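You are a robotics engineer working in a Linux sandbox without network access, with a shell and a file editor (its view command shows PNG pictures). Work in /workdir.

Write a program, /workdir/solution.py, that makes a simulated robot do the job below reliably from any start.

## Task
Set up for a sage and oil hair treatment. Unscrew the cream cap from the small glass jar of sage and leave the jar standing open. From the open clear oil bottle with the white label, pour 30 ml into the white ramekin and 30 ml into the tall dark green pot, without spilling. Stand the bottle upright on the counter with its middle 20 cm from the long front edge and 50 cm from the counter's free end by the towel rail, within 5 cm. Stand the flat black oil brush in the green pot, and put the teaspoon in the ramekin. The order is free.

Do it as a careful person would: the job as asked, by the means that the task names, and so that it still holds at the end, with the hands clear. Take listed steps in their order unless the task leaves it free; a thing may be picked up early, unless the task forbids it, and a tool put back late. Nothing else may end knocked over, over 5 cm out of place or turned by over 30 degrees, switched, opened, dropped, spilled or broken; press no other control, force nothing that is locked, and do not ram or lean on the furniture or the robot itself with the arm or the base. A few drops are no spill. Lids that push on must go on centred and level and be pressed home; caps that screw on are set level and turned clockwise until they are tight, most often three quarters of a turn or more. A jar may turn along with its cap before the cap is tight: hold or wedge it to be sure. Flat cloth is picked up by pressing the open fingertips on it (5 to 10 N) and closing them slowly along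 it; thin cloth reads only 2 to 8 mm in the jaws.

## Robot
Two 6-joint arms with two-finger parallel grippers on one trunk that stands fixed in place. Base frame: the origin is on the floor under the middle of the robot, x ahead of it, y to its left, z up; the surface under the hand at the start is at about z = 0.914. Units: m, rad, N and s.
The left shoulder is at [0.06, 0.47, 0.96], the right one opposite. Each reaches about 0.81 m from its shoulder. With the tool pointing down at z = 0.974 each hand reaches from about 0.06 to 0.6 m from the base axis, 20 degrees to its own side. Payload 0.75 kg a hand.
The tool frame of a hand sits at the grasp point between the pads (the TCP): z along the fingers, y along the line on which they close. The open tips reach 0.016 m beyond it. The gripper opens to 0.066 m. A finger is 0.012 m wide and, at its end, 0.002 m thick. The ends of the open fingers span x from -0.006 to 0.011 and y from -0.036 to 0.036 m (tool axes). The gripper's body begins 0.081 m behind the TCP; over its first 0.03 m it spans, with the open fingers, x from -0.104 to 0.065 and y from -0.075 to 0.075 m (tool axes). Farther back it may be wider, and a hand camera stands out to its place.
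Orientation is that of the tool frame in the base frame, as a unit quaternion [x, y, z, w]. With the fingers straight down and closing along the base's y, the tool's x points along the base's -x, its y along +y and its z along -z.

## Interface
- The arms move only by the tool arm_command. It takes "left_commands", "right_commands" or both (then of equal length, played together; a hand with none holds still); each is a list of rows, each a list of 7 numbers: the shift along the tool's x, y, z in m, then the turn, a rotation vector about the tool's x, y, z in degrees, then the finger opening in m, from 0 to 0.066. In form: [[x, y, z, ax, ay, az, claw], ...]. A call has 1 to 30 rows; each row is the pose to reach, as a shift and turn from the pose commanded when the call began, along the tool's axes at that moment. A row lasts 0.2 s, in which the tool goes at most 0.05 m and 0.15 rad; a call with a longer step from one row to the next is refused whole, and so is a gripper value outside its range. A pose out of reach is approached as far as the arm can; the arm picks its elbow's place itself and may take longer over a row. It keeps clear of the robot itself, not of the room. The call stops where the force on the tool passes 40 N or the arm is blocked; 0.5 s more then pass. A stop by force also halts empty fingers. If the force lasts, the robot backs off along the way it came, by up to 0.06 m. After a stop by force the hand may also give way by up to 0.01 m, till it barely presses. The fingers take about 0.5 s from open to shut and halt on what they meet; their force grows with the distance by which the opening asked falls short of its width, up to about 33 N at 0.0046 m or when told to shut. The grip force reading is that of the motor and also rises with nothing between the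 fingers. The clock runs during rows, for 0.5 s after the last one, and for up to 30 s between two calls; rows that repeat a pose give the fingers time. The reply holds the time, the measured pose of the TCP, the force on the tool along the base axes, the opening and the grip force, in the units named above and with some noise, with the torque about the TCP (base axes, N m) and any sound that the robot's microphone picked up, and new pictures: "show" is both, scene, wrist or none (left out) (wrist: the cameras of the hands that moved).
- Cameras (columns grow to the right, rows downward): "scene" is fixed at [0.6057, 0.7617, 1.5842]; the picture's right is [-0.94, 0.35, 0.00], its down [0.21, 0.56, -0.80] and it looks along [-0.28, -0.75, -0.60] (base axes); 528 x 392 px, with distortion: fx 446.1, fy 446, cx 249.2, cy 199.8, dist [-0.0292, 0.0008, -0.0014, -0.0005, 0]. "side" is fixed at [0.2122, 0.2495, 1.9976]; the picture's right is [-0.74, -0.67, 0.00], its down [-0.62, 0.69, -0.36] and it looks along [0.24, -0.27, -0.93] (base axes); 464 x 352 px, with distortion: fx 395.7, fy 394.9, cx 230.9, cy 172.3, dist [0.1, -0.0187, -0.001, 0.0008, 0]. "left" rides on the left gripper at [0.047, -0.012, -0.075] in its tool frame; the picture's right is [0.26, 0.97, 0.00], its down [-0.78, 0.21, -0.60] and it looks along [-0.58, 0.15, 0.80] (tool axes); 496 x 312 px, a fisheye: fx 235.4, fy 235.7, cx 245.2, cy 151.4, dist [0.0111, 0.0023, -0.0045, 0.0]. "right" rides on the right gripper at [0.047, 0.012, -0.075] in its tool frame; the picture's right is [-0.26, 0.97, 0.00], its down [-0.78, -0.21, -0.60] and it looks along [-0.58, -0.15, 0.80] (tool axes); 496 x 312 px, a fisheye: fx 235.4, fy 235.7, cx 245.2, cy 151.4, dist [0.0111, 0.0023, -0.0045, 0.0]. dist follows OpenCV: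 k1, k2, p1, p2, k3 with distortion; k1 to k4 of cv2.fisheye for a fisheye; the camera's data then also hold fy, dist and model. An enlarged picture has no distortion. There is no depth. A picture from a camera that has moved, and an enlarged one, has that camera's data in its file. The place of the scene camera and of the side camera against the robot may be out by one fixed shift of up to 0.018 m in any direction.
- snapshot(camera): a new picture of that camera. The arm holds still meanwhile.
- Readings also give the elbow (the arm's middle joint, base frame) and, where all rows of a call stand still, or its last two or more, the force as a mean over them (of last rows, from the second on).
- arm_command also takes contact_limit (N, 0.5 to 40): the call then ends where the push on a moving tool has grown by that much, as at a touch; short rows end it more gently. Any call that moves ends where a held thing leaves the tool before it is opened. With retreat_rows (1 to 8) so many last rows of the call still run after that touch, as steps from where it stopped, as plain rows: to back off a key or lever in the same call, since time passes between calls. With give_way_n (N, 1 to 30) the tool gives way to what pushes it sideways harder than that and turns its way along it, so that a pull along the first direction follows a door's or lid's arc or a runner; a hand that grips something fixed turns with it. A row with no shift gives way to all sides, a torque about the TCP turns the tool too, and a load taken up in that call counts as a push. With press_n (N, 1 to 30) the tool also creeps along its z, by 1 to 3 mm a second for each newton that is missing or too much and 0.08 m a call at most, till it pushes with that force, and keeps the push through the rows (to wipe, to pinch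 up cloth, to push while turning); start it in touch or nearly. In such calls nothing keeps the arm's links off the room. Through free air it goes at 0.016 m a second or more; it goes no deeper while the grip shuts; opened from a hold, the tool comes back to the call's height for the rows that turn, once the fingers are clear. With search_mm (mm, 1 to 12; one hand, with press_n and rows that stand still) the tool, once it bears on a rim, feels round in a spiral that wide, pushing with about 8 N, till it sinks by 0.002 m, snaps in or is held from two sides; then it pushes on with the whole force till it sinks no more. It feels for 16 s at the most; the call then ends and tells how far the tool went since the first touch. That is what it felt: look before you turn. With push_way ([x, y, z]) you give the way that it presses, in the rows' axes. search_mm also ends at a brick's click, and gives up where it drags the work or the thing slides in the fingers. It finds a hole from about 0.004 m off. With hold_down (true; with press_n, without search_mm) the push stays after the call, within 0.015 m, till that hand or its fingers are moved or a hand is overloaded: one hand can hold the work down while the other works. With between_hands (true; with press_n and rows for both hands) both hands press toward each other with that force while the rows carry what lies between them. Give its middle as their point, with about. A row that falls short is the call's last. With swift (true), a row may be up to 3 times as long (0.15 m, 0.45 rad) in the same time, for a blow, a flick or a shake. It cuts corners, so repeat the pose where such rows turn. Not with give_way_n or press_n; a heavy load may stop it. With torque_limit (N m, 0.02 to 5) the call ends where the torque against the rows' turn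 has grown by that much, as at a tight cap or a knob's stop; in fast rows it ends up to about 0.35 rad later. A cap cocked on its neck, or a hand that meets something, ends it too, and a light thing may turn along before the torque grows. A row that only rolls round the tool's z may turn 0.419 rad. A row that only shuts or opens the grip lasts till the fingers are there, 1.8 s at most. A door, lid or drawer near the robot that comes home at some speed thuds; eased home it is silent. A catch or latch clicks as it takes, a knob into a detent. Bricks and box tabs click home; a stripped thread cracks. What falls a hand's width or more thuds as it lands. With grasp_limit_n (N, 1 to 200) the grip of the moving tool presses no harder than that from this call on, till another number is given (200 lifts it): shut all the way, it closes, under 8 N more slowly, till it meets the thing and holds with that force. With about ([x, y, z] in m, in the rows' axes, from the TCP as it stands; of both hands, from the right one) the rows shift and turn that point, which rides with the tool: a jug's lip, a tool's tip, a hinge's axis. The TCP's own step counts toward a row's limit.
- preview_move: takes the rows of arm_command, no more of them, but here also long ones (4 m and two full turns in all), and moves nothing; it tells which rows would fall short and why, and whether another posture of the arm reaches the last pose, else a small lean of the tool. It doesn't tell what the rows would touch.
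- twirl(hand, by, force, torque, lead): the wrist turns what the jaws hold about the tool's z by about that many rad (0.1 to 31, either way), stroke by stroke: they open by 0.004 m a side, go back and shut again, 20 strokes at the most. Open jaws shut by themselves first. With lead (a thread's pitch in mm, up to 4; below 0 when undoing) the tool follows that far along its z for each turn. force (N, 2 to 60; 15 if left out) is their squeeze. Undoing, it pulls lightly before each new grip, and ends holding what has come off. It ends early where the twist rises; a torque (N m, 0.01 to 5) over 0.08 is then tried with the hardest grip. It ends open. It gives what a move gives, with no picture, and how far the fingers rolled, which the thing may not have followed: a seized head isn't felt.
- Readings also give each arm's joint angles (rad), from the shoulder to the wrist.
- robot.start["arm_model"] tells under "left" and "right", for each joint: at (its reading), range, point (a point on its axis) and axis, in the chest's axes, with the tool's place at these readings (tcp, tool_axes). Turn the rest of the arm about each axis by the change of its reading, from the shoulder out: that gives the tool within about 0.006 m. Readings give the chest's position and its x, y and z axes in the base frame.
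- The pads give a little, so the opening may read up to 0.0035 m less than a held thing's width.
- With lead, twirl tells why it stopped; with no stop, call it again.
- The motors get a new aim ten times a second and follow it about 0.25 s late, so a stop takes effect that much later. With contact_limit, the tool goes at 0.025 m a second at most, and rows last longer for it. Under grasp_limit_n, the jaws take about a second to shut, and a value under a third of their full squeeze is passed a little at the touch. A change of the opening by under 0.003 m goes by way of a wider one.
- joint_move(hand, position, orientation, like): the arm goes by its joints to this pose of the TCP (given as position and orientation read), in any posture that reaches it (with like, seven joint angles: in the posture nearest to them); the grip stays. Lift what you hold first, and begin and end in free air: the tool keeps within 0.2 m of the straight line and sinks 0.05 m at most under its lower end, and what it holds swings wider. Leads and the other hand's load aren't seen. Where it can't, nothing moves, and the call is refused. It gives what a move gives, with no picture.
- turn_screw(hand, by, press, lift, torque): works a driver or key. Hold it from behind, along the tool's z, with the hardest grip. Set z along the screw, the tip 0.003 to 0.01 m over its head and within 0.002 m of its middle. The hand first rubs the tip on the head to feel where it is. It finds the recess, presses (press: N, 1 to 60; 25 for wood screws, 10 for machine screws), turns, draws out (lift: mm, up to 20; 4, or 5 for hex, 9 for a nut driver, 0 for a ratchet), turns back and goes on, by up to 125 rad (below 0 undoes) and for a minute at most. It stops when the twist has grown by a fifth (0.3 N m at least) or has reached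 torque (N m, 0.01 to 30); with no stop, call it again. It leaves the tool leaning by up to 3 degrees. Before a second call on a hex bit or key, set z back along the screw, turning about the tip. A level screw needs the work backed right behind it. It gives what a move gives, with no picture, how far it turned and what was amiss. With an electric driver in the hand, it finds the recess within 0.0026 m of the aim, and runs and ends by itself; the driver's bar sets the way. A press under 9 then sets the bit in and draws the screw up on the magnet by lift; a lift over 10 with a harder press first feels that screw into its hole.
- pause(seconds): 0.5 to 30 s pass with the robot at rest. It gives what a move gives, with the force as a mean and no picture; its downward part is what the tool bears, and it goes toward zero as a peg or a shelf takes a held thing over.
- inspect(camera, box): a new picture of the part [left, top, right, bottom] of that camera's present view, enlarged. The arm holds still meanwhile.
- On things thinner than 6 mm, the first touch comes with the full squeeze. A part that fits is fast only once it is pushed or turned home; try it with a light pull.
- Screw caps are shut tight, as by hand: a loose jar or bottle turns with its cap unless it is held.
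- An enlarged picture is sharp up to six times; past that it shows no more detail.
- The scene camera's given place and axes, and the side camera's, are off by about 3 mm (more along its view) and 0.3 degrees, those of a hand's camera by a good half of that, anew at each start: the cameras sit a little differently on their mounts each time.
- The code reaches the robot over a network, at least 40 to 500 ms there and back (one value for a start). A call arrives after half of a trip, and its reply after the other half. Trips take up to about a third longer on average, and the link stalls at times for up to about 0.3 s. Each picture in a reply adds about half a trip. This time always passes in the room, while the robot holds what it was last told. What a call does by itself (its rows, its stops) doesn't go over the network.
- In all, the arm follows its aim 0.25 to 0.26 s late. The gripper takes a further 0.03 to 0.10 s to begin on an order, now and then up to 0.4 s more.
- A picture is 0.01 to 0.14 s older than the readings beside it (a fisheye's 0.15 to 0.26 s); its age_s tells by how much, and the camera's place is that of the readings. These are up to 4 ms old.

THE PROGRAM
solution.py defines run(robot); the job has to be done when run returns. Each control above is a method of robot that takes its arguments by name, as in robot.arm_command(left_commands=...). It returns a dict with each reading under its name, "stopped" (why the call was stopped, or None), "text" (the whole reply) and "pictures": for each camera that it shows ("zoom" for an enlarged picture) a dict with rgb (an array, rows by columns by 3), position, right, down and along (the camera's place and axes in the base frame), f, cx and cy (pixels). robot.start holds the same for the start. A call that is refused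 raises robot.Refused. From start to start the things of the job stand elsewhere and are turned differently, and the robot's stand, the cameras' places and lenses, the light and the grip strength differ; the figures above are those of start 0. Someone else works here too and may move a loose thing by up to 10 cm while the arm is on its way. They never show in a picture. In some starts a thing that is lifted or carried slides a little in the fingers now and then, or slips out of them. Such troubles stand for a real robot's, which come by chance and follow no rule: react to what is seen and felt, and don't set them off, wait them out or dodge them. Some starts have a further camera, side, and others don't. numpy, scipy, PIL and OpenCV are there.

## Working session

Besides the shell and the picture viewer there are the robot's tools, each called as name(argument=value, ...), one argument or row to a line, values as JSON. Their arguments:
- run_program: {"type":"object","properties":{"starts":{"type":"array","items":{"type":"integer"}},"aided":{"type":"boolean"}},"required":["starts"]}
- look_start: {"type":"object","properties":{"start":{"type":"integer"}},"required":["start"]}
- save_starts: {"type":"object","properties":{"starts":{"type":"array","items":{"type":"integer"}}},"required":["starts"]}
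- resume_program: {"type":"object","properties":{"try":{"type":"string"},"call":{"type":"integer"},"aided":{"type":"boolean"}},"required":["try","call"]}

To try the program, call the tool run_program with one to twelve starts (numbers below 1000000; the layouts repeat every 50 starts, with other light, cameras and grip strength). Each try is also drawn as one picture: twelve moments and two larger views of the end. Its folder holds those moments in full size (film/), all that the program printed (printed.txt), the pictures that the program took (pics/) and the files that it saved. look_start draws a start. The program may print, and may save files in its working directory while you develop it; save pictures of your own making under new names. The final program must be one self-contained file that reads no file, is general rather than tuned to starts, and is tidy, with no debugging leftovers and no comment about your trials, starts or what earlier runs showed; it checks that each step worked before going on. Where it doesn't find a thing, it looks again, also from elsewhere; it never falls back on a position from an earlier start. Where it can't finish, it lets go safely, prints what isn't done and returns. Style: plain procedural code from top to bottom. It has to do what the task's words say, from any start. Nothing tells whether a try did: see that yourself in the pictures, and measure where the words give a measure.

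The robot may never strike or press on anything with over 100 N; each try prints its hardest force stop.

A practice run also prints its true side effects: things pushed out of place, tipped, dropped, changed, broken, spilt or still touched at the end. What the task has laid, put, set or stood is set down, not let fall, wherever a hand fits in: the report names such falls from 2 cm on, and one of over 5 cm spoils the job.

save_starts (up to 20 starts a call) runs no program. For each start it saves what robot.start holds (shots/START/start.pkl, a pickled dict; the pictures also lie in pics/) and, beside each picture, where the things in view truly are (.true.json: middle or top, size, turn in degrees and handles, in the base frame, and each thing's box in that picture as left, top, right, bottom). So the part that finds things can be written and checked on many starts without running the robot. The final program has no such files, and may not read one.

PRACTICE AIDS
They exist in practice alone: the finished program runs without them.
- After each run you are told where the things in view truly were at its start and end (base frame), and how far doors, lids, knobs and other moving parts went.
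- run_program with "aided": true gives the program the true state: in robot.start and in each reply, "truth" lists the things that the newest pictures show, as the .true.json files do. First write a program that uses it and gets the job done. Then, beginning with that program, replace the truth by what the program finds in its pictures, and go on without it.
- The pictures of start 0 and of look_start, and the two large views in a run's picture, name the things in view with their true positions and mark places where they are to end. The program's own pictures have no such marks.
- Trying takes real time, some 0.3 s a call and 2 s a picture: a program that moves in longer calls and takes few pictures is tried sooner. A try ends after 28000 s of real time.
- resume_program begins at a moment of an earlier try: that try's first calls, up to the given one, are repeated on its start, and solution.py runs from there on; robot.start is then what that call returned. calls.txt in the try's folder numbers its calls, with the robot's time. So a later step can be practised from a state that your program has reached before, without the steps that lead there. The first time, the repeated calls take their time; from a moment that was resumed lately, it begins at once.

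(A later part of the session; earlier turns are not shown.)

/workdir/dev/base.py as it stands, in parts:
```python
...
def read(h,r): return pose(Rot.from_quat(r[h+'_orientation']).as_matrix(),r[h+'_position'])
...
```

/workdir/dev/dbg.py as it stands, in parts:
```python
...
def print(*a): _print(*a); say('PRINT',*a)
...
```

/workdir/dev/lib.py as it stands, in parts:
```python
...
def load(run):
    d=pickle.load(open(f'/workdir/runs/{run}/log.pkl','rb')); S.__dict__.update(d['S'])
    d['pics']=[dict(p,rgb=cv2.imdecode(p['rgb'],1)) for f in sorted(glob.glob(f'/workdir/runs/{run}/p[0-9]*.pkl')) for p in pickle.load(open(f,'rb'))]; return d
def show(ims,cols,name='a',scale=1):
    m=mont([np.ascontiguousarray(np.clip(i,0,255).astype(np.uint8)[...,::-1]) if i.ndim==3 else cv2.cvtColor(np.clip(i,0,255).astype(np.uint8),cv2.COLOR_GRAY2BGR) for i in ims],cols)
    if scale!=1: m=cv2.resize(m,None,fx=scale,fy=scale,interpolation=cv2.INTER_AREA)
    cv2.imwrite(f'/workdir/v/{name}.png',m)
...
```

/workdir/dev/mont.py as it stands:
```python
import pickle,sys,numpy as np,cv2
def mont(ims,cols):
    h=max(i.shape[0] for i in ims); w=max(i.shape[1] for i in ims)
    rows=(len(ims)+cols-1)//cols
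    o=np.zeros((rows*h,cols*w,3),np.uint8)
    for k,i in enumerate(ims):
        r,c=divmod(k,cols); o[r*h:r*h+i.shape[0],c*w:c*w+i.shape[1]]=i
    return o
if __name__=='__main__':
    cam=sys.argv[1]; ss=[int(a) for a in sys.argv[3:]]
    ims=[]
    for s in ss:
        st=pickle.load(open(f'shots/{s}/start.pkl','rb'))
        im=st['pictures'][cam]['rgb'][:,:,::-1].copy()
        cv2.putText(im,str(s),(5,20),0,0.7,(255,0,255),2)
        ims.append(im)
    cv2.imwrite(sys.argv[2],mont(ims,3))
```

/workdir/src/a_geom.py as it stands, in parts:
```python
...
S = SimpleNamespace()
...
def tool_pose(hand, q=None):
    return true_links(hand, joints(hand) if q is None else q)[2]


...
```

```bash
cd /workdir; grep -vE '  reg |   fit ' runs/014_start39/trace.txt | sed -n '/put the teaspoon/,$p' | cut -c1-260 | head -70
```

```text
[225 p74 t354] ===== put the teaspoon in the ramekin
[231 p77 t366] look_at spoon right d[-1.0, 1.6, 0.0] r[0.0, 0.0, -0.2] true[-1, -3, 0] yaw0 tilt0/0
[234 p78 t374] look_at spoon right d[1.3, -0.7, 0.0] r[0.0, 0.0, 0.5] true[-2, -2, 0] yaw1 tilt0/0
[234 p78 t374] reach right [[62, 42, 42, -24, 91, 75], [59, 44, 51, -24, 80, 77]]
[238 p79 t379] look_at spoon right d[0.0, -0.0, 0.0] r[0.0, 0.0, -0.4] true[-2, -2, 0] yaw0 tilt0/0
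[247 p79 t388] fingers right 0 0.0042 z 0.0231 F [3.7 7.7 8.7]
[249 p80 t390] in_hand right spoon d[0.8, -1.5, -0.7] r[0.3, -1.8, 0.5] gap 0.0042 true[-1, 0, -2] yaw1 tilt2/10
[253 p83 t398] in_hand right spoon d[0.0, -0.0, -0.0] r[0.0, 0.0, -0.0] gap 0.0042 true[1, 0, -1] yaw-0 tilt47/42
[254 p84 t398] check_place ramekin d[0.5, -2.2, 0.0] r[0.0, 0.0, 0.0] true[1, 0, 0] yaw170 tilt0/0
[254 p84 t398] reach right [[41, 47, 48, 5, 18, -43], [41, 49, 53, 8, 11, -47]]
[262 p84 t407]  glide right False [ 1.6 -0.7 11.8]
[263 p84 t408] fingers right 0.03 0.0291 z 0.0701 F [-6.1 -7.1  8. ]
[268 p85 t419] PRINT While trying to put the teaspoon in the ramekin: the spoon is not seen in the ramekin.
[271 p88 t419] look_over MOVED ramekin d[-20.9, -1.6, 0.0] r[0.0, 0.0, 0.0] true[2, -1, 0] yaw163 tilt0/0
[276 p90 t430] PRINT While trying to put the teaspoon in the ramekin: the spoon is no longer where it was.
[277 p90 t433] fingers left 0.0545 0.0546 z 0.0779 F [-1.   1.9 -8.4]
[281 p92 t440] SEARCH spoon true[0, -61, -37] yaw173 tilt0/32
[283 p94 t440] PRINT While trying to put the teaspoon in the ramekin: the right hand has no room or reach.
[285 p96 t440] PRINT While trying to put the teaspoon in the ramekin: the right hand has no room or reach.
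[285 p96 t440] ===== unscrew the jar's cap
[290 p100 t453] check_place jar d[-2.6, 2.2, 0.0] r[0.0, 0.0, 0.0] true[2, -7, 0] yaw-129 tilt0/0
[290 p100 t453] look_at jar right d[-2.6, 2.2, 0.0] r[0.0, 0.0, 0.0] true[2, -7, 0] yaw-129 tilt0/0
[290 p100 t453] reach right [[15, 5, 93, 0, 41, -3], [15, 16, 89, 0, 35, -3]]
[295 p102 t458] check_place jar d[0.1, -0.1, 0.0] r[0.0, 0.0, 0.0] true[2, -7, 0] yaw-129 tilt0/0
[295 p102 t458] look_at jar right d[0.1, -0.1, 0.0] r[0.0, 0.0, 0.0] true[2, -7, 0] yaw-129 tilt0/0
[298 p102 t464]  glide right True [-1.2  1.7 -1. ]
[299 p102 t465] fingers right 0 0.042 z 0.0937 F [-13.4  -4.5   0.2]
[302 p103 t468] in_hand right jar d[0.0, 0.0, 0.0] r[-0.0, -0.0, 0.0] gap 0.042 true[3, -5, 1] yaw-128 tilt0/1
[305 p105 t474] in_hand right jar d[0.0, 0.0, 0.0] r[-0.0, -0.0, 0.0] gap 0.042 true[1, 1, 2] yaw-129 tilt0/1
[306 p106 t474] reach right [[51, 3, 101, -6, 36, 6], [51, 4, 105, -7, 31, 8]]
[316 p106 t486] fingers right 0.066 0.0659 z 0.0874 F [0.  2.1 5.9]
[320 p108 t496] look_at jar left d[-2.9, 3.0, 0.0] r[0.0, 0.0, -0.0] true[-3, 4, 0] yaw-128 tilt0/0
[320 p108 t496] reach left [[-80, 40, 92, -66, -65, 46], [-73, 46, 78, -64, -57, 50]]
[326 p109 t502] look_at jar left d[1.7, -0.3, 0.0] r[0.0, 0.0, -0.0] true[-2, 4, 0] yaw-128 tilt0/0
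[328 p109 t506]  glide left True [0.3 0.3 0.3]
[329 p109 t508] fingers left 0 0.037 z 0.0396 F [-4.  11.6  4.2]
[333 p111 t512] look_at jar right d[-4.2, -7.5, 0.0] r[0.0, 0.0, -0.0] true[-2, -4, 0] yaw-128 tilt0/0
[333 p111 t512] reach right [[49, 28, 52, -1, 100, -13], [49, 27, 61, -1, 92, -13]]
[336 p112 t514] look_at jar right d[0.7, 0.2, 0.0] r[0.0, 0.0, -0.0] true[-1, -4, 0] yaw-128 tilt0/0
[338 p112 t519]  glide right True [ 0.  -0.3  0.2]
[339 p112 t520] fingers right 0 0.0434 z 0.101 F [ 8.5 11.3  1. ]
[340 p112 t522] fingers right 0.066 0.0656 z 0.101 F [12.2 15.9  3.7]
[342 p112 t533]  roll right [167.8 167.4] [[382, -106, 1017], [387, -100, 955]] 0.0656
[345 p112 t536] fingers right 0 0.0438 z 0.101 F [ -9.1 -10.7  -0.1]
[347 p112 t549]  roll right [-167.8 -167.3] [[380, -105, 1017], [385, -101, 954]] 0.0438
[348 p112 t552]  glide right True [ 1.4  1.2 -3.1]
[349 p112 t553]  glide left True [-0.7  0.6 -0.3]
[350 p112 t555]  glide right True [-0.  -0.   0.9]
[351 p112 t557] fingers left 0.066 0.0656 z 0.0396 F [ 0.4  1.4 -0.1]
[358 p114 t573] in_hand right cap d[0.0, 0.0, 0.0] r[0.0, 0.0, 0.0] gap 0.0438 true[-5, -3, -2] yaw80 tilt0/0
[360 p116 t573] reach right [[36, 23, 78, -1, 79, -131], [36, 24, 82, -1, 74, -131]]
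[372 p116 t586] fingers right 0.066 0.065 z 0.0205 F [ 6.3  6.7 11.1]
[375 p117 t595] check_place cap d[-4.6, 0.3, 0.0] r[0.0, 0.0, -0.0] true[0, -3, 0] yaw80 tilt0/0
[375 p117 t595] ===== put the jar back
[376 p118 t595] check_place open jar d[-1.3, 0.3, 0.0] r[0.0, 0.0, -0.0] true[-2, -5, 0] yaw-128 tilt0/0
[381 p122 t601] check_place open jar d[0.0, 0.0, 0.0] r[0.0, 0.0, -0.0] true[-2, -5, 0] yaw-128 tilt0/0
[381 p122 t601] look_at open jar right d[0.0, 0.0, 0.0] r[0.0, 0.0, -0.0] true[-2, -5, 0] yaw-128 tilt0/0
[381 p122 t601] reach right [[50, 3, 92, -3, 60, 4], [50, 11, 94, -3, 50, 4]]
[386 p124 t606] check_place open jar d[0.0, 0.0, 0.0] r[0.0, 0.0, -0.0] true[-2, -5, 0] yaw-128 tilt0/0
[386 p124 t606] look_at open jar right d[0.0, 0.0, 0.0] r[0.0, 0.0, -0.0] true[-2, -5, 0] yaw-128 tilt0/0
[388 p124 t611]  glide right True [-0.5  0.8  0.5]
[389 p124 t613] fingers right 0 0.0399 z 0.0775 F [-1.5 -1.6  5.1]
[391 p125 t615] in_hand right open jar d[-0.0, -0.0, 0.0] r[0.0, 0.0, -0.0] gap 0.0399 true[-3, -5, -1] yaw-128 tilt0/0
[395 p127 t621] in_hand right open jar d[-0.0, -0.0, 0.0] r[0.0, 0.0, -0.0] gap 0.0399 true[-2, -4, 0] yaw-128 tilt0/1
[396 p128 t621] reach right [[15, 23, 70, -1, 62, -3], [15, 23, 75, -1, 57, -3]]
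[411 p128 t637] fingers right 0.066 0.0659 z 0.0734 F [-0.8 -0.1  4.3]
[414 p129 t643] check_place open jar d[3.6, -10.0, 0.0] r[0.0, 0.0, 0.0] true[3, -13, 0] yaw-128 tilt0/0
[414 p129 t643] ===== stand the brush in the pot
[420 p132 t654] look_at brush left d[2.8, 0.6, 0.0] r[0.0, 0.0, -0.1] true[2, 2, 0] yaw-0 tilt0/0
[420 p132 t654] reach left [[-35, 14, 84, -1, 82, -38], [-35, 17, 93, -1, 70, -38]]
```

View /workdir/runs/014_start39/film.png

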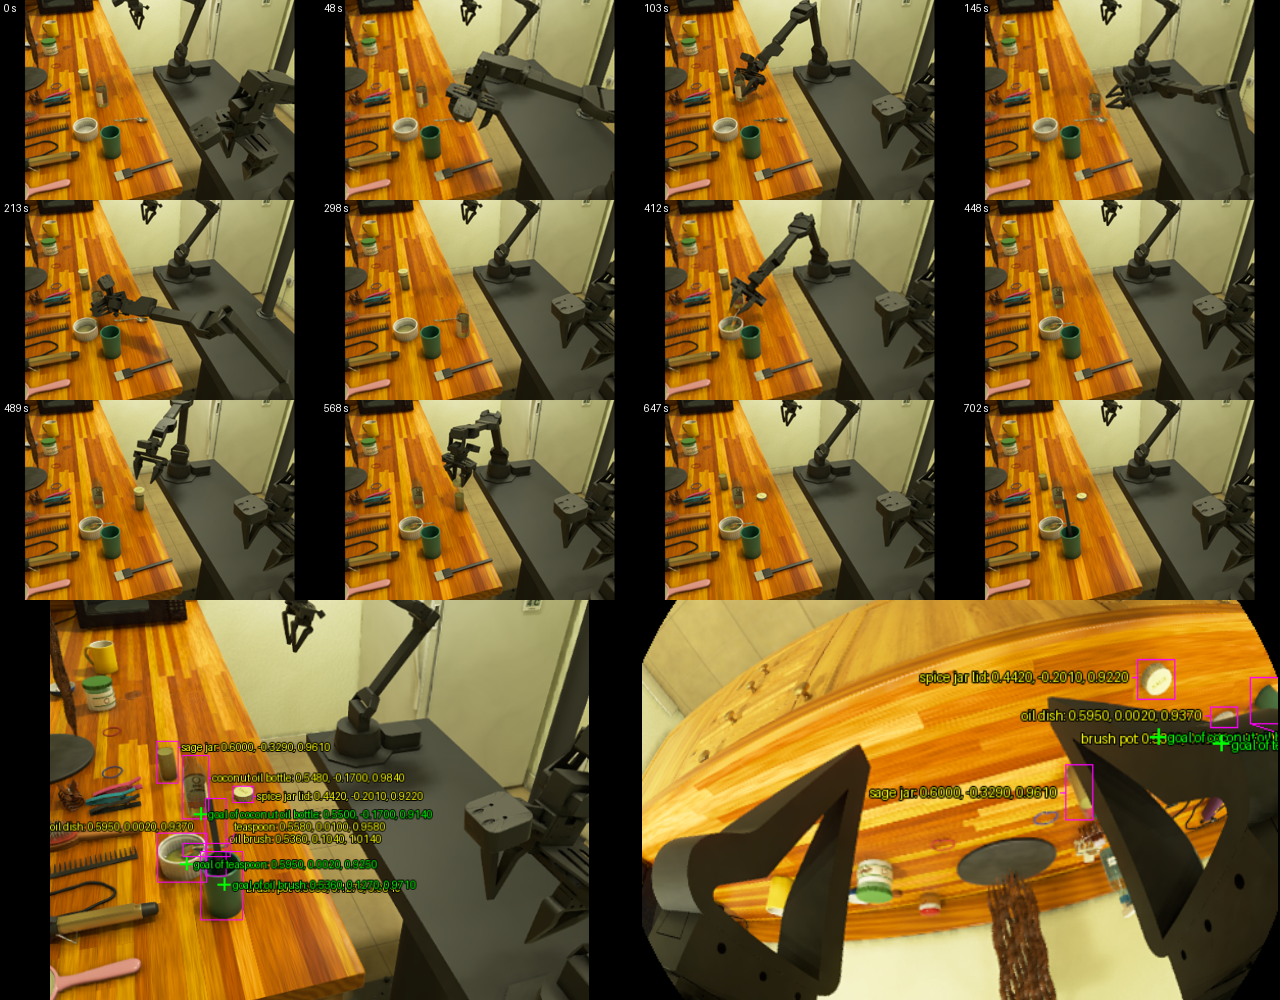

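```bash
cd /workdir && cat dev/lib.py | head -60; cat /tmp/jumps.py
```

```text
# offline access to the library and to logged runs
import sys,pickle,json,os,glob,numpy as np,cv2
sys.path.insert(0,'/workdir/dev')
from mont import mont
for f in sorted(glob.glob('/workdir/src/[a-y]_*.py')): exec(compile(open(f).read(),f,'exec'))
def load(run):
    d=pickle.load(open(f'/workdir/runs/{run}/log.pkl','rb')); S.__dict__.update(d['S'])
    d['pics']=[dict(p,rgb=cv2.imdecode(p['rgb'],1)) for f in sorted(glob.glob(f'/workdir/runs/{run}/p[0-9]*.pkl')) for p in pickle.load(open(f,'rb'))]; return d
def show(ims,cols,name='a',scale=1):
    m=mont([np.ascontiguousarray(np.clip(i,0,255).astype(np.uint8)[...,::-1]) if i.ndim==3 else cv2.cvtColor(np.clip(i,0,255).astype(np.uint8),cv2.COLOR_GRAY2BGR) for i in ims],cols)
    if scale!=1: m=cv2.resize(m,None,fx=scale,fy=scale,interpolation=cv2.INTER_AREA)
    cv2.imwrite(f'/workdir/v/{name}.png',m)
def draw(im,pic,pts,col=(255,0,255),k=1):
    for u in project(pic,np.asarray(pts)).reshape(-1,2):
        if np.isfinite(u).all() and abs(u).max()<5000: cv2.circle(im,tuple(int(v) for v in np.round(((u+.5)*k-.5)*16)),8,col,-1,cv2.LINE_AA,4)
np.set_printoptions(precision=4,suppress=True,linewidth=170)
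TN={'jar':'sage jar','bottle':'coconut oil bottle','ramekin':'oil dish','pot':'brush pot','brush':'oil brush','spoon':'teaspoon','cap':'spice jar lid'}
SHOTS=sorted(int(n) for n in os.listdir('/workdir/shots'))
def shot(n):
    st=pickle.load(open(f'/workdir/shots/{n}/start.pkl','rb')); T={}; B={}
    for c in ('side','scene'):
        th=json.load(open(f'/workdir/shots/{n}/pics/000_{c}.true.json'))['things']; T.update({t['name']:t for t in th}); B[c]={t['name']:t['box'] for t in th if 'box' in t}
    P={c:dict(p,camera=c,pose=camera_pose(p)) for c,p in st['pictures'].items()}
    return st,T,B,P
def ring(r,z,n=24):
    a=np.arange(n)*2*np.pi/n; return np.c_[r*np.cos(a),r*np.sin(a),np.full(n,z)]
def fix_shift(T,B,P):
    'moves the fixed cameras so that the true boxes fit'
    for c in B:
        def res(x):
            out=[]
            for k in ('jar','bottle','ramekin','pot','cap'):
                if TN[k] in B[c]:
                    t=T[TN[k]]; sx,sy,sz=np.array(t['size'])/2
                    pts=apply(shift(t['centre'])@spin(2,rad(t['yaw'])),np.array(combos([-sx,sx],[-sy,sy],[-sz,sz])).T)
                    u=project(dict(P[c],pose=shift(x)@P[c]['pose']),pts); b=np.array(B[c][TN[k]])
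                    out+=list((u.min(0)+u.max(0))/2-(b[:2]+b[2:])/2)
            return np.r_[out,x/.01]
        x=least_squares(res,np.zeros(3),x_scale=.01,loss='soft_l1').x; P[c]['pose']=shift(x)@P[c]['pose']
def layouts():
    f='/workdir/dev/layouts.pkl'
    if not os.path.exists(f):
        L=[]
        for n in range(50):
            st,T,B,P=shot(n); e=T['counter front']['top']
            L.append(dict(edge=e[0]-.135,end=e[1]+.78,place={k:np.r_[T[TN[k]]['centre'][:2],rad(T[TN[k]]['yaw'])] for k in TN if k!='cap'}))
        pickle.dump(L,open(f,'wb'))
    return pickle.load(open(f,'rb'))
def restore(d,i):
    'state of the program at picture i, and the prepared picture'
    p=dict(d['pics'][i]); S.__dict__.update(p['S']); return prepare(p)
def lean_of(d,i,hand):
    'S.held after picture i (from the next picture)'
    return d['pics'][i+1]['S']['held'][hand][1]
import pickle,glob,numpy as np,sys
names=['sage jar','coconut oil bottle','oil dish','brush pot','oil brush','teaspoon','spice jar lid']
for f in sorted(glob.glob('/workdir/runs/%s/log.pkl'%sys.argv[1])):
    d=pickle.load(open(f,'rb')); last={t['name']:(np.array(t['centre']),0) for t in d['start'].get('truth',[]) if 'centre' in t}
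    out=[]
    for n,l in enumerate(d['log']):
        r=l['r']
        for t in r.get('truth') or []:
            if t['name'] in names:
                c=np.array(t['centre'])
                if t['name'] in last:
                    p,m=last[t['name']]
                    near=min(np.linalg.norm(np.array(x['r'][h+'_position'])-p) for x in d['log'][m:n+1] for h in('left','right') if h+'_position' in x['r']) if any('left_position' in x['r'] for x in d['log'][m:n+1]) else 9
                    shut=any(x['r'].get(h+'_finger_force',0)>8 and np.linalg.norm(np.array(x['r'][h+'_position'])-p)<.13 for x in d['log'][m:n+1] for h in('left','right') if h+'_position' in x['r'])
                    if np.linalg.norm(c-p)>.006 and not shut: out.append((t['name'],m+1,n+1,((c-p)*1000).round().tolist(),round(near,3)))
                last[t['name']]=(c,n)
    print(f.split('/')[-2],out)
```

```bash
cd /workdir && grep -vE '  reg |   fit ' runs/014_start33/trace.txt | cut -c1-240 | grep -vE 'glide| roll|fingers' | awk '/=====/{c++} c<=3 || c>=9' | head -90
```

```text
[0 p-1 t0] ===== survey the counter
[35 p18 t83] survey ['scene'] 0.344 0.274 [-0.006 -0.006] ['pot true[1, -5, 0] yaw-19 tilt0/0', 'ramekin true[-1, -3, 0] yaw-135 tilt0/0', 'jar true[-3, -7, 0] yaw112 tilt0/0', 'bottle true[-5, -4, 0] yaw81 tilt0/0', 'brush true[-2, -2, 0] 
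[35 p18 t83] ===== pour 30 ml into the ramekin
[36 p19 t83] PRINT While trying to pour 30 ml into the ramekin: the right hand has no room or reach.
[37 p20 t83] PRINT While trying to pour 30 ml into the ramekin: the right hand has no room or reach.
[38 p21 t83] PRINT While trying to pour 30 ml into the ramekin: the right hand has no room or reach.
[39 p22 t83] PRINT While trying to pour 30 ml into the ramekin: the right hand has no room or reach.
[39 p22 t83] ===== pour 30 ml into the pot
[40 p23 t83] PRINT While trying to pour 30 ml into the pot: the right hand has no room or reach.
[41 p24 t83] PRINT While trying to pour 30 ml into the pot: the right hand has no room or reach.
[42 p25 t83] PRINT While trying to pour 30 ml into the pot: the right hand has no room or reach.
[43 p26 t83] PRINT While trying to pour 30 ml into the pot: the right hand has no room or reach.
[256 p71 t450] ===== pour 30 ml into the ramekin
[260 p73 t456] look_at bottle right d[0.0, -1.5, 0.0] r[0.0, 0.0, 125.6] true[-4, -6, 0] yaw-153 tilt0/0
[260 p73 t456] reach right [[54, 42, 65, -67, 89, 107], [47, 42, 68, -69, 81, 109]]
[263 p74 t460] look_at bottle right d[1.7, 0.8, 0.0] r[0.0, 0.0, 151.2] true[-5, -5, 0] yaw-2 tilt0/0
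[263 p74 t460] PRINT While trying to pour 30 ml into the ramekin: the bottle has been moved.
[270 p76 t476] look_at bottle right d[3.2, 2.4, 0.0] r[-0.0, -0.0, -156.7] true[-3, -8, 0] yaw-159 tilt0/0
[270 p76 t476] reach right [[54, 37, 72, -68, 84, 109], [47, 39, 74, -71, 76, 110]]
[275 p77 t482] look_at bottle right d[3.6, 0.0, 0.0] r[0.0, 0.0, 158.5] true[-5, -5, 0] yaw-1 tilt0/0
[275 p77 t482] PRINT While trying to pour 30 ml into the ramekin: the bottle has been moved.
[278 p77 t491] ===== pour 30 ml into the pot
[282 p79 t498] look_at bottle right d[2.4, 0.7, 0.0] r[-0.0, -0.0, -160.3] true[-3, -7, 0] yaw-161 tilt0/0
[282 p79 t498] reach right [[54, 39, 69, -67, 86, 108], [47, 41, 72, -70, 78, 109]]
[289 p80 t506] look_at bottle right d[1.4, 0.3, 0.0] r[0.0, 0.0, 0.9] true[-4, -6, 0] yaw-160 tilt0/0
[297 p81 t517] in_hand right bottle d[0.9, 1.1, 1.5] r[-0.0, -0.1, -2.3] gap 0.0439 true[-5, -5, 2] yaw-162 tilt1/0
[302 p83 t524] in_hand right bottle d[0.2, -0.3, -0.6] r[-0.1, 0.1, 0.8] gap 0.0439 true[-4, -5, 0] yaw-161 tilt0/1
[303 p84 t524] check_place pot d[0.5, 0.8, 0.0] r[0.0, 0.0, 0.0] true[1, -3, 0] yaw-19 tilt0/0
[303 p84 t524] reach right [[70, 40, 50, -68, 85, 88], [64, 42, 51, -68, 78, -9]]
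[305 p85 t528] in_hand right bottle d[1.5, 0.8, -0.7] r[-0.1, -0.6, -0.6] gap 0.0436 true[-4, -5, 1] yaw-159 tilt1/1
[305 p85 t528] LEVEL 0.087 0.0632 0.0938 window 68.9
[306 p86 t528] check_place pot d[-0.8, 0.4, 0.0] r[0.0, 0.0, 0.0] true[0, -3, 0] yaw-19 tilt0/0
[310 p86 t542] TIP right 18.6 82.66 82.45 2.7
[311 p87 t542] in_hand right bottle d[0.3, -0.1, -0.2] r[-0.2, -0.1, 0.2] gap 0.0436 true[-4, -4, 1] yaw-159 tilt1/1
[311 p87 t542] LEVEL 0.0843 0.0665 0.0837 window 69.2
[311 p87 t542] POURED pot want 18.6 got 4.4 sum 4.4 left 129.5 e -1.66 miss 2.3
[312 p88 t542] check_place pot d[-0.5, 0.6, 0.0] r[0.0, 0.0, 0.0] true[0, -2, 0] yaw-19 tilt0/0
[316 p88 t556] TIP right 15.9 84.49 84.52 1.9
[317 p89 t556] in_hand right bottle d[-0.0, -0.1, -0.0] r[-0.1, -0.1, 0.8] gap 0.0436 true[-4, -5, 1] yaw-158 tilt1/0
[317 p89 t556] LEVEL None 0.0658 0.0822 window 70.1
[317 p89 t556] PRINT While trying to pour 30 ml into the pot: the oil's level does not show.
[321 p91 t561] in_hand right bottle d[0.1, -0.7, 0.7] r[-0.1, 0.2, 2.3] gap 0.0436 true[-4, -4, 1] yaw-156 tilt0/1
[322 p92 t561] reach right [[66, 39, 68, -68, 84, 105], [66, 42, 70, -69, 83, 109]]
[344 p94 t596] look_at bottle right d[0.8, 0.2, 0.0] r[0.0, 0.0, 155.6] true[-5, -3, 0] yaw-0 tilt0/0
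[348 p95 t608] look_at bottle right d[-1.2, -2.1, 0.0] r[0.0, 0.0, 6.0] true[-7, -3, 0] yaw6 tilt0/0
[348 p95 t608] reach right [[22, 47, 54, 65, 98, -106], [28, 46, 62, 66, 89, -110]]
[358 p96 t619] look_at bottle right d[2.9, 1.6, 0.0] r[0.0, 0.0, -0.8] true[-5, -5, 0] yaw5 tilt0/0
[366 p97 t631] in_hand right bottle d[0.6, -0.6, 1.5] r[0.3, 0.5, 0.1] gap 0.0442 true[-3, -5, 1] yaw4 tilt1/0
[369 p99 t634] in_hand right bottle d[0.1, 0.5, -0.5] r[0.3, -0.0, 0.6] gap 0.0442 true[-3, -3, 2] yaw5 tilt1/1
[370 p100 t634] check_place pot d[0.1, -0.5, 0.0] r[0.0, 0.0, 0.0] true[0, -2, 0] yaw-19 tilt0/0
[370 p100 t634] reach right [[37, 38, 54, 68, 84, -89], [43, 40, 54, 68, 77, 8]]
[373 p101 t640] in_hand right bottle d[0.7, 0.4, -0.7] r[0.2, -0.6, -0.1] gap 0.0442 true[-2, -4, 1] yaw4 tilt1/1
[373 p101 t640] LEVEL 0.0678 0.0628 0.088 window 79.6
[373 p101 t640] ===== stand the bottle at its place
[378 p103 t656] in_hand right bottle d[0.5, 0.5, -0.3] r[0.3, -0.1, -0.3] gap 0.0442 true[-5, -6, 1] yaw4 tilt1/1
[379 p104 t656] reach right [[47, 41, 67, -68, 86, 108], [47, 43, 69, -68, 85, 112]]
[395 p105 t680] check_place bottle d[-0.1, -0.8, 0.0] r[0.0, 0.0, -0.0] true[-3, -5, 0] yaw4 tilt0/0
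[395 p105 t680] ===== put the teaspoon in the ramekin
[396 p106 t680] ===== unscrew the jar's cap
[397 p107 t680] check_place cap d[0.2, -0.2, 0.0] r[0.0, 0.0, 0.0] true[-4, -3, 0] yaw-38 tilt0/0
[397 p107 t680] ===== put the jar back
[398 p108 t680] check_place open jar d[0.4, -0.0, 0.0] r[0.0, 0.0, 0.0] true[-2, -10, 0] yaw112 tilt0/0
[398 p108 t680] ===== stand the brush in the pot
[399 p109 t680] PRINT Not done: pour 30 ml into the ramekin.
real 1219 cpu 60 poured {'ramekin': 0.0, 'pot': np.float64(31.227535046230244)}
```

```bash
cd /workdir && cat > /tmp/v33.py <<'E'
exec(open('/workdir/dev/lib.py').read())
d=load('014_start33')
ims=[]
for i in (73,74,76,77,79,80,85,94,101):
    p=d['pics'][i]; ims.append(p['rgb'])
show(ims,3)
E
python3 /tmp/v33.py; python3 /tmp/jumps.py '014*'
```

```text
014_start26 [('coconut oil bottle', 77, 78, [-156.0, 312.0, 31.0], np.float64(0.361)), ('coconut oil bottle', 132, 133, [156.0, -346.0, -54.0], np.float64(0.347)), ('teaspoon', 173, 174, [147.0, 28.0, 73.0], np.float64(0.188)), ('spice jar lid', 274, 275, [98.0, -189.0, -93.0], np.float64(0.226)), ('oil brush', 342, 343, [-106.0, -73.0, 182.0], np.float64(0.214)), ('brush pot', 352, 353, [10.0, 33.0, 5.0], np.float64(0.07)), ('oil brush', 352, 353, [14.0, 69.0, 7.0], np.float64(0.037)), ('brush pot', 353, 354, [-7.0, -37.0, -8.0], np.float64(0.06)), ('oil brush', 353, 354, [10.0, -33.0, -2.0], np.float64(0.033))]
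014_start33 [('teaspoon', 60, 61, [127.0, 95.0, 52.0], np.float64(0.192)), ('sage jar', 92, 93, [-124.0, 194.0, 5.0], np.float64(0.242)), ('spice jar lid', 92, 93, [-124.0, 194.0, 5.0], np.float64(0.236)), ('spice jar lid', 160, 161, [41.0, -94.0, -103.0], np.float64(0.137)), ('sage jar', 201, 202, [121.0, -194.0, 1.0], np.float64(0.228)), ('oil brush', 237, 238, [-43.0, -109.0, 178.0], np.float64(0.235)), ('coconut oil bottle', 298, 299, [-134.0, 191.0, 86.0], np.float64(0.244)), ('coconut oil bottle', 374, 375, [205.0, -180.0, 52.0], np.float64(0.266))]
014_start39 [('coconut oil bottle', 54, 55, [-128.0, 90.0, -7.0], np.float64(0.156)), ('coconut oil bottle', 103, 104, [114.0, 44.0, 46.0], np.float64(0.13)), ('coconut oil bottle', 130, 131, [-108.0, 185.0, 70.0], np.float64(0.214)), ('coconut oil bottle', 202, 203, [139.0, -230.0, -3.0], np.float64(0.275)), ('teaspoon', 251, 252, [186.0, 67.0, 66.0], np.float64(0.196)), ('oil dish', 263, 264, [-19.0, -4.0, -5.0], np.float64(0.044)), ('teaspoon', 263, 264, [-67.0, -36.0, 11.0], np.float64(0.025)), ('teaspoon', 264, 265, [12.0, -9.0, 12.0], np.float64(0.018)), ('teaspoon', 265, 266, [-13.0, 19.0, -28.0], np.float64(0.022)), ('sage jar', 303, 304, [-205.0, 225.0, -4.0], np.float64(0.308)), ('spice jar lid', 303, 304, [-205.0, 225.0, -4.0], np.float64(0.306)), ('spice jar lid', 355, 356, [54.0, -103.0, -100.0], np.float64(0.149)), ('sage jar', 392, 393, [217.0, -228.0, 16.0], np.float64(0.316)), ('oil brush', 434, 435, [95.0, -111.0, 183.0], np.float64(0.264))]
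014_start43 [('coconut oil bottle', 65, 66, [-176.0, 117.0, 29.0], np.float64(0.196)), ('coconut oil bottle', 96, 97, [197.0, -226.0, 3.0], np.float64(0.322)), ('coconut oil bottle', 141, 142, [-39.0, 298.0, 73.0], np.float64(0.293)), ('coconut oil bottle', 179, 180, [40.0, -339.0, 35.0], np.float64(0.365)), ('sage jar', 261, 262, [-118.0, 122.0, 0.0], np.float64(0.18)), ('spice jar lid', 261, 262, [-118.0, 122.0, 0.0], np.float64(0.173)), ('sage jar', 380, 381, [109.0, -123.0, 6.0], np.float64(0.168)), ('oil brush', 417, 418, [154.0, -112.0, 190.0], np.float64(0.287))]
014_start48 [('coconut oil bottle', 166, 167, [-27.0, -173.0, 20.0], np.float64(0.177)), ('coconut oil bottle', 201, 202, [69.0, 364.0, 89.0], np.float64(0.391)), ('coconut oil bottle', 232, 233, [29.0, -386.0, -45.0], np.float64(0.39)), ('teaspoon', 286, 287, [104.0, -11.0, 139.0], np.float64(0.148)), ('sage jar', 333, 334, [-101.0, 151.0, 4.0], np.float64(0.188)), ('spice jar lid', 333, 334, [-102.0, 151.0, 4.0], np.float64(0.181)), ('spice jar lid', 398, 399, [42.0, -79.0, -100.0], np.float64(0.131)), ('sage jar', 438, 439, [103.0, -150.0, 4.0], np.float64(0.185)), ('oil brush', 481, 482, [135.0, -84.0, 189.0], np.float64(0.285))]
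014_start7 [('coconut oil bottle', 52, 53, [-123.0, -110.0, 10.0], np.float64(0.166)), ('coconut oil bottle', 89, 90, [88.0, 268.0, 41.0], np.float64(0.289)), ('coconut oil bottle', 161, 162, [122.0, 180.0, 73.0], np.float64(0.228)), ('coconut oil bottle', 209, 210, [-41.0, -395.0, -41.0], np.float64(0.408)), ('teaspoon', 255, 256, [198.0, 44.0, 43.0], np.float64(0.223)), ('sage jar', 286, 287, [-69.0, 92.0, 6.0], np.float64(0.13)), ('spice jar lid', 345, 346, [10.0, -159.0, -100.0], np.float64(0.182)), ('oil brush', 420, 421, [88.0, -108.0, 177.0], np.float64(0.253))]
```

View /workdir/v/a.png

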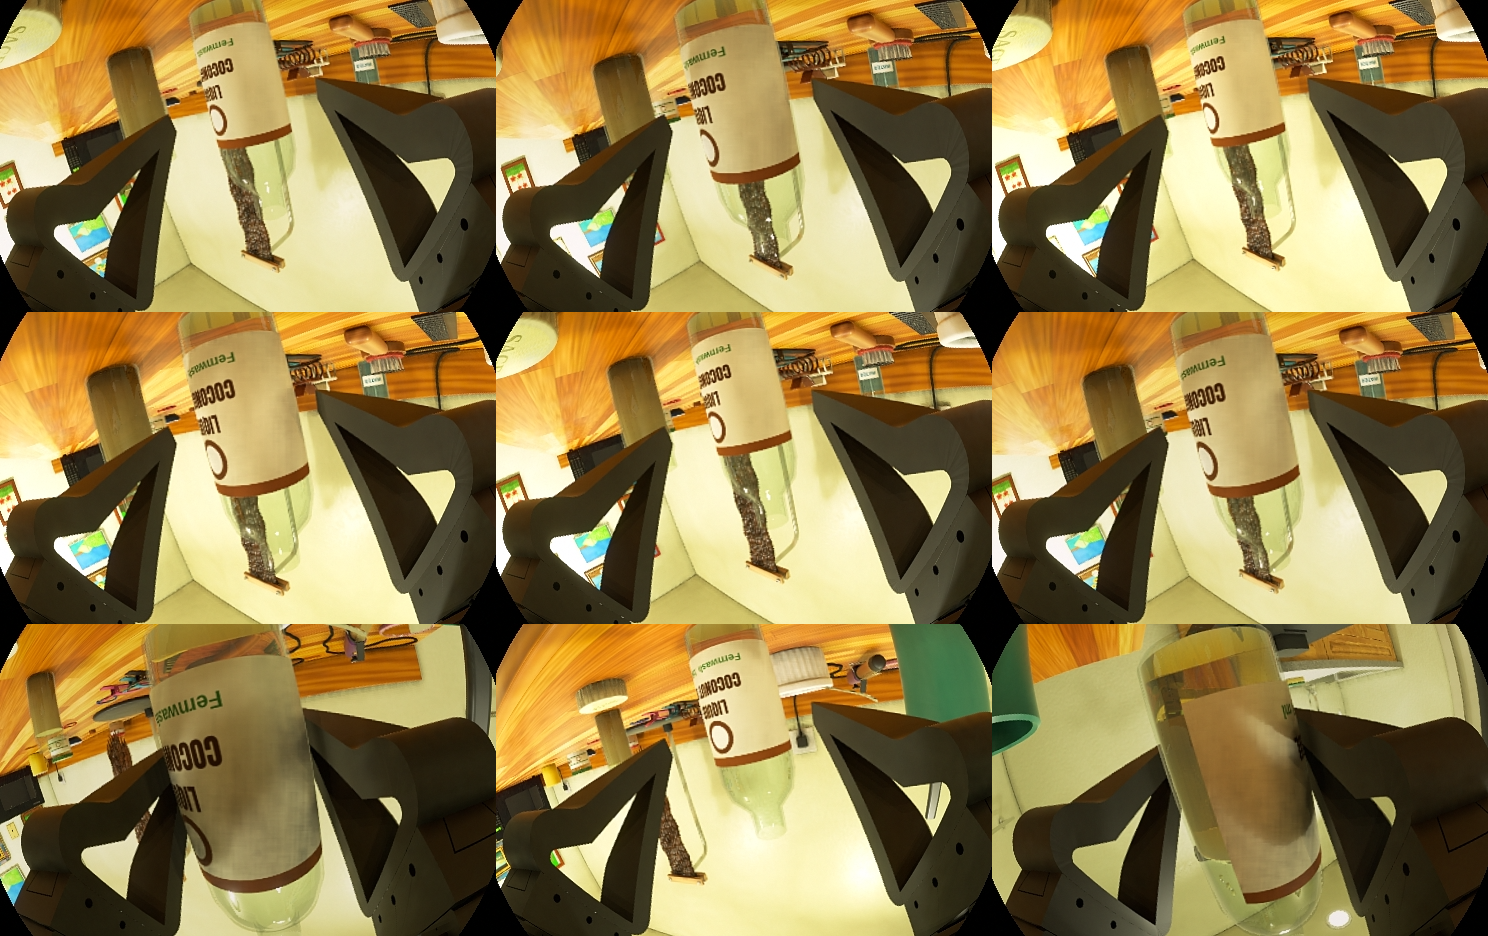

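```bash
cd /workdir && cat > /tmp/r1.py <<'E'
exec(open('/workdir/dev/lib.py').read())
def dump(run,a,b,hand,names):
    d=load(run)
    for n in range(a,b):
        l=d['log'][n]; r=l['r']
        if hand+'_position' not in r: continue
        S.reply=r; T=tool_pose(hand)
        tr={t['name']:t for t in r.get('truth') or []}
        rows=l['args'].get(hand+'_commands',[])
        print(n+1,l['control'],len(rows),'tcp',(T[:3,3]*1e3).round().tolist(),'z',T[:3,2].round(2).tolist(),'y',T[:3,1].round(2).tolist(),'gap',r[hand+'_finger_gap'],'F',r[hand+'_contact_force'],[(tr[k]['centre'],tr[k]['yaw'],tr[k].get('tilt')) for k in names if k in tr])
dump('014_start39',254,267,'right',['oil dish','teaspoon'])
print()
dump('014_start26',343,356,'left',['brush pot','oil brush'])
E
python3 /tmp/r1.py; grep -vE '  reg |   fit ' runs/014_start26/trace.txt | sed -n '/stand the brush/,$p' | cut -c1-220 | head -24
```

```text
255 arm_command 1 tcp [614.0, 20.0, 1011.0] z [0.67, 0.62, -0.41] y [-0.73, 0.44, -0.52] gap 0.0042 F [21.2, 18.9, 1.7] [([0.616, 0.003, 0.937], -170.0, 0), ([0.624, 0.035, 1.006], -100.0, 42)]
256 arm_command 1 tcp [614.0, 20.0, 1013.0] z [0.67, 0.63, -0.4] y [-0.73, 0.45, -0.52] gap 0.0042 F [26.5, 24.3, 1.1] [([0.616, 0.003, 0.937], -170.0, 0), ([0.624, 0.036, 1.006], -100.0, 42)]
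257 arm_command 1 tcp [614.0, 18.0, 1021.0] z [0.67, 0.62, -0.4] y [-0.72, 0.45, -0.52] gap 0.0042 F [0.9, 0.6, -7.0] [([0.616, 0.003, 0.937], -170.0, 0), ([0.625, 0.034, 1.015], -100.0, 42)]
258 arm_command 1 tcp [614.0, 18.0, 1023.0] z [0.67, 0.63, -0.4] y [-0.72, 0.45, -0.52] gap 0.0042 F [-5.3, -3.3, -0.7] [([0.616, 0.003, 0.937], -170.0, 0), ([0.624, 0.034, 1.016], -100.0, 42)]
259 arm_command 1 tcp [614.0, 19.0, 1024.0] z [0.67, 0.63, -0.39] y [-0.72, 0.45, -0.52] gap 0.0042 F [-15.0, -13.6, -1.7] [([0.616, 0.003, 0.937], -170.0, 0), ([0.624, 0.034, 1.017], -100.0, 42)]
260 arm_command 1 tcp [614.0, 19.0, 1017.0] z [0.67, 0.63, -0.39] y [-0.73, 0.45, -0.52] gap 0.0042 F [1.3, 0.4, 3.9] [([0.616, 0.003, 0.937], -170.0, 0), ([0.625, 0.035, 1.011], -100.0, 42)]
261 arm_command 6 tcp [613.0, 18.0, 980.0] z [0.67, 0.63, -0.4] y [-0.73, 0.44, -0.52] gap 0.0043 F [5.3, 4.4, 6.6] [([0.616, 0.003, 0.937], -170.0, 0), ([0.624, 0.034, 0.974], -100.0, 42)]
262 arm_command 5 tcp [615.0, 19.0, 980.0] z [0.68, 0.62, -0.38] y [-0.72, 0.46, -0.53] gap 0.0043 F [4.6, 1.2, 10.7] [([0.617, 0.004, 0.937], -170.0, 0), ([0.625, 0.035, 0.974], -101.0, 43)]
263 arm_command 2 tcp [617.0, 18.0, 986.0] z [0.69, 0.63, -0.37] y [-0.71, 0.47, -0.53] gap 0.0291 F [-6.1, -7.1, 8.0] [([0.614, 0.006, 0.942], -173.0, 7), ([0.626, 0.036, 0.963], -104.0, 32)]
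264 arm_command 10 tcp [566.0, -22.0, 986.0] z [0.67, 0.62, -0.41] y [-0.73, 0.45, -0.52] gap 0.0305 F [18.6, 9.9, -5.1] [([0.595, 0.002, 0.937], -163.0, 0), ([0.559, 0.0, 0.974], -38.0, 49)]
265 arm_command 1 tcp [569.0, -29.0, 1008.0] z [0.69, 0.62, -0.38] y [-0.71, 0.46, -0.53] gap 0.0305 F [11.1, 6.7, -5.8] [([0.595, 0.002, 0.937], -163.0, 0), ([0.571, -0.009, 0.986], -41.0, 68)]
266 arm_command 22 tcp [248.0, -382.0, 1205.0] z [0.22, 0.47, -0.86] y [-0.58, 0.77, 0.27] gap 0.0659 F [8.3, 2.4, 7.6] [([0.595, 0.002, 0.937], -163.0, 0), ([0.558, 0.01, 0.958], -44.0, 32)]
267 arm_command 6 tcp [256.0, -471.0, 1182.0] z [0.26, 0.02, -0.96] y [0.04, 1.0, 0.03] gap 0.0659 F [6.9, 1.8, 10.0] [([0.595, 0.002, 0.937], -163.0, 0), ([0.558, 0.01, 0.958], -44.0, 32)]

346 arm_command 1 tcp [471.0, 125.0, 1131.0] z [-0.25, -0.94, 0.24] y [0.97, -0.26, 0.01] gap 0.011 F [-16.9, 6.9, -0.4] [([0.479, 0.124, 0.964], 9.0, 0), ([0.477, 0.108, 1.132], 75.0, 80)]
347 arm_command 13 tcp [470.0, 126.0, 1042.0] z [-0.25, -0.93, 0.26] y [0.97, -0.25, 0.0] gap 0.011 F [4.8, -2.4, 6.1] [([0.479, 0.124, 0.964], 9.0, 0), ([0.476, 0.108, 1.043], 76.0, 81)]
348 arm_command 1 tcp [471.0, 125.0, 1041.0] z [-0.26, -0.93, 0.25] y [0.96, -0.26, 0.0] gap 0.011 F [-14.7, 7.3, 5.5] [([0.48, 0.124, 0.964], 8.0, 0), ([0.476, 0.108, 1.042], 75.0, 80)]
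349 arm_command 1 tcp [472.0, 127.0, 1039.0] z [-0.25, -0.94, 0.25] y [0.97, -0.26, -0.01] gap 0.011 F [10.0, -0.7, 6.9] [([0.48, 0.124, 0.964], 8.0, 0), ([0.477, 0.109, 1.041], 78.0, 80)]
350 arm_command 1 tcp [472.0, 127.0, 1040.0] z [-0.25, -0.94, 0.25] y [0.97, -0.26, 0.01] gap 0.011 F [12.2, -1.9, -0.6] [([0.48, 0.124, 0.964], 8.0, 0), ([0.477, 0.109, 1.04], 74.0, 80)]
351 arm_command 5 tcp [472.0, 127.0, 1039.0] z [-0.25, -0.93, 0.26] y [0.97, -0.25, 0.02] gap 0.011 F [-4.5, 4.7, 16.6] [([0.48, 0.124, 0.964], 8.0, 0), ([0.477, 0.11, 1.041], 70.0, 81)]
352 arm_command 2 tcp [474.0, 129.0, 1040.0] z [-0.24, -0.93, 0.26] y [0.97, -0.25, 0.01] gap 0.0335 F [-1.7, 4.5, 15.8] [([0.475, 0.126, 0.967], 8.0, 6), ([0.457, 0.109, 1.015], 43.0, 66)]
353 arm_command 10 tcp [492.0, 193.0, 1025.0] z [-0.24, -0.93, 0.27] y [0.97, -0.24, 0.05] gap 0.0341 F [-9.0, 3.1, 14.6] [([0.485, 0.159, 0.972], 7.0, 37), ([0.471, 0.178, 1.022], -61.0, 98)]
354 arm_command 27 tcp [254.0, 477.0, 1158.0] z [0.16, 0.03, -0.99] y [-0.04, 1.0, 0.02] gap 0.0661 F [9.2, -1.5, 9.9] [([0.478, 0.122, 0.964], 5.0, 0), ([0.481, 0.145, 1.02], -102.0, 99)]
[325 p91 t589] ===== stand the brush in the pot
[328 p93 t602] look_at brush left d[-0.9, -0.1, 0.0] r[0.0, 0.0, -0.6] true[-10, 4, 0] yaw0 tilt0/0
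[328 p93 t602] reach left [[-19, 37, 51, -22, 78, 66], [-22, 41, 56, -22, 69, 67]]
[332 p94 t608] look_at brush left d[-0.5, -0.6, 0.0] r[0.0, 0.0, -0.0] true[-9, 4, 0] yaw0 tilt0/0
[339 p94 t617] fingers left 0 0.011 z 0.0177 F [13.6 -2.5 15.3]
[341 p95 t619] in_hand left brush d[1.3, -1.2, 0.2] r[0.2, -1.0, 0.4] gap 0.011 true[-9, 4, 0] yaw-0 tilt1/0
[344 p97 t625] in_hand left brush d[1.2, 0.6, 0.3] r[-0.1, -0.2, -0.3] gap 0.011 true[-9, 6, -3] yaw-1 tilt78/79
[345 p98 t625] check_place pot d[0.6, -2.3, 0.0] r[0.0, 0.0, 0.0] true[-7, 1, 0] yaw-9 tilt0/0
[345 p98 t625] reach left [[-19, 31, 79, -105, 87, 112], [-19, 40, 85, -104, 90, 126]]
[351 p98 t636]  glide left False [ 0.5  1.8 12.2]
[352 p98 t637] fingers left 0.034 0.0335 z 0.126 F [-1.7  4.5 15.8]
[355 p99 t646] ===== pour 30 ml into the ramekin
[355 p99 t646] ===== pour 30 ml into the pot
[355 p99 t646] ===== stand the bottle at its place
[356 p100 t646] check_place bottle d[-4.4, 1.1, 0.0] r[0.0, 0.0, 0.0] true[-8, 1, 0] yaw-3 tilt0/0
[356 p100 t646] ===== put the teaspoon in the ramekin
[357 p101 t646] ===== unscrew the jar's cap
[358 p102 t646] check_place cap d[0.0, 0.0, 0.0] r[0.0, 0.0, 0.0] true[-9, 4, 0] yaw26 tilt0/0
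[358 p102 t646] ===== put the jar back
[359 p103 t646] check_place open jar d[-1.5, -0.4, 0.0] r[0.0, 0.0, -0.0] true[-9, 1, 0] yaw160 tilt0/0
[359 p103 t646] ===== stand the brush in the pot
[360 p104 t646] PRINT All done.
real 1296 cpu 63 poured {'ramekin': np.float64(29.587827973314532), 'pot': np.float64(30.092378493274687)}
```

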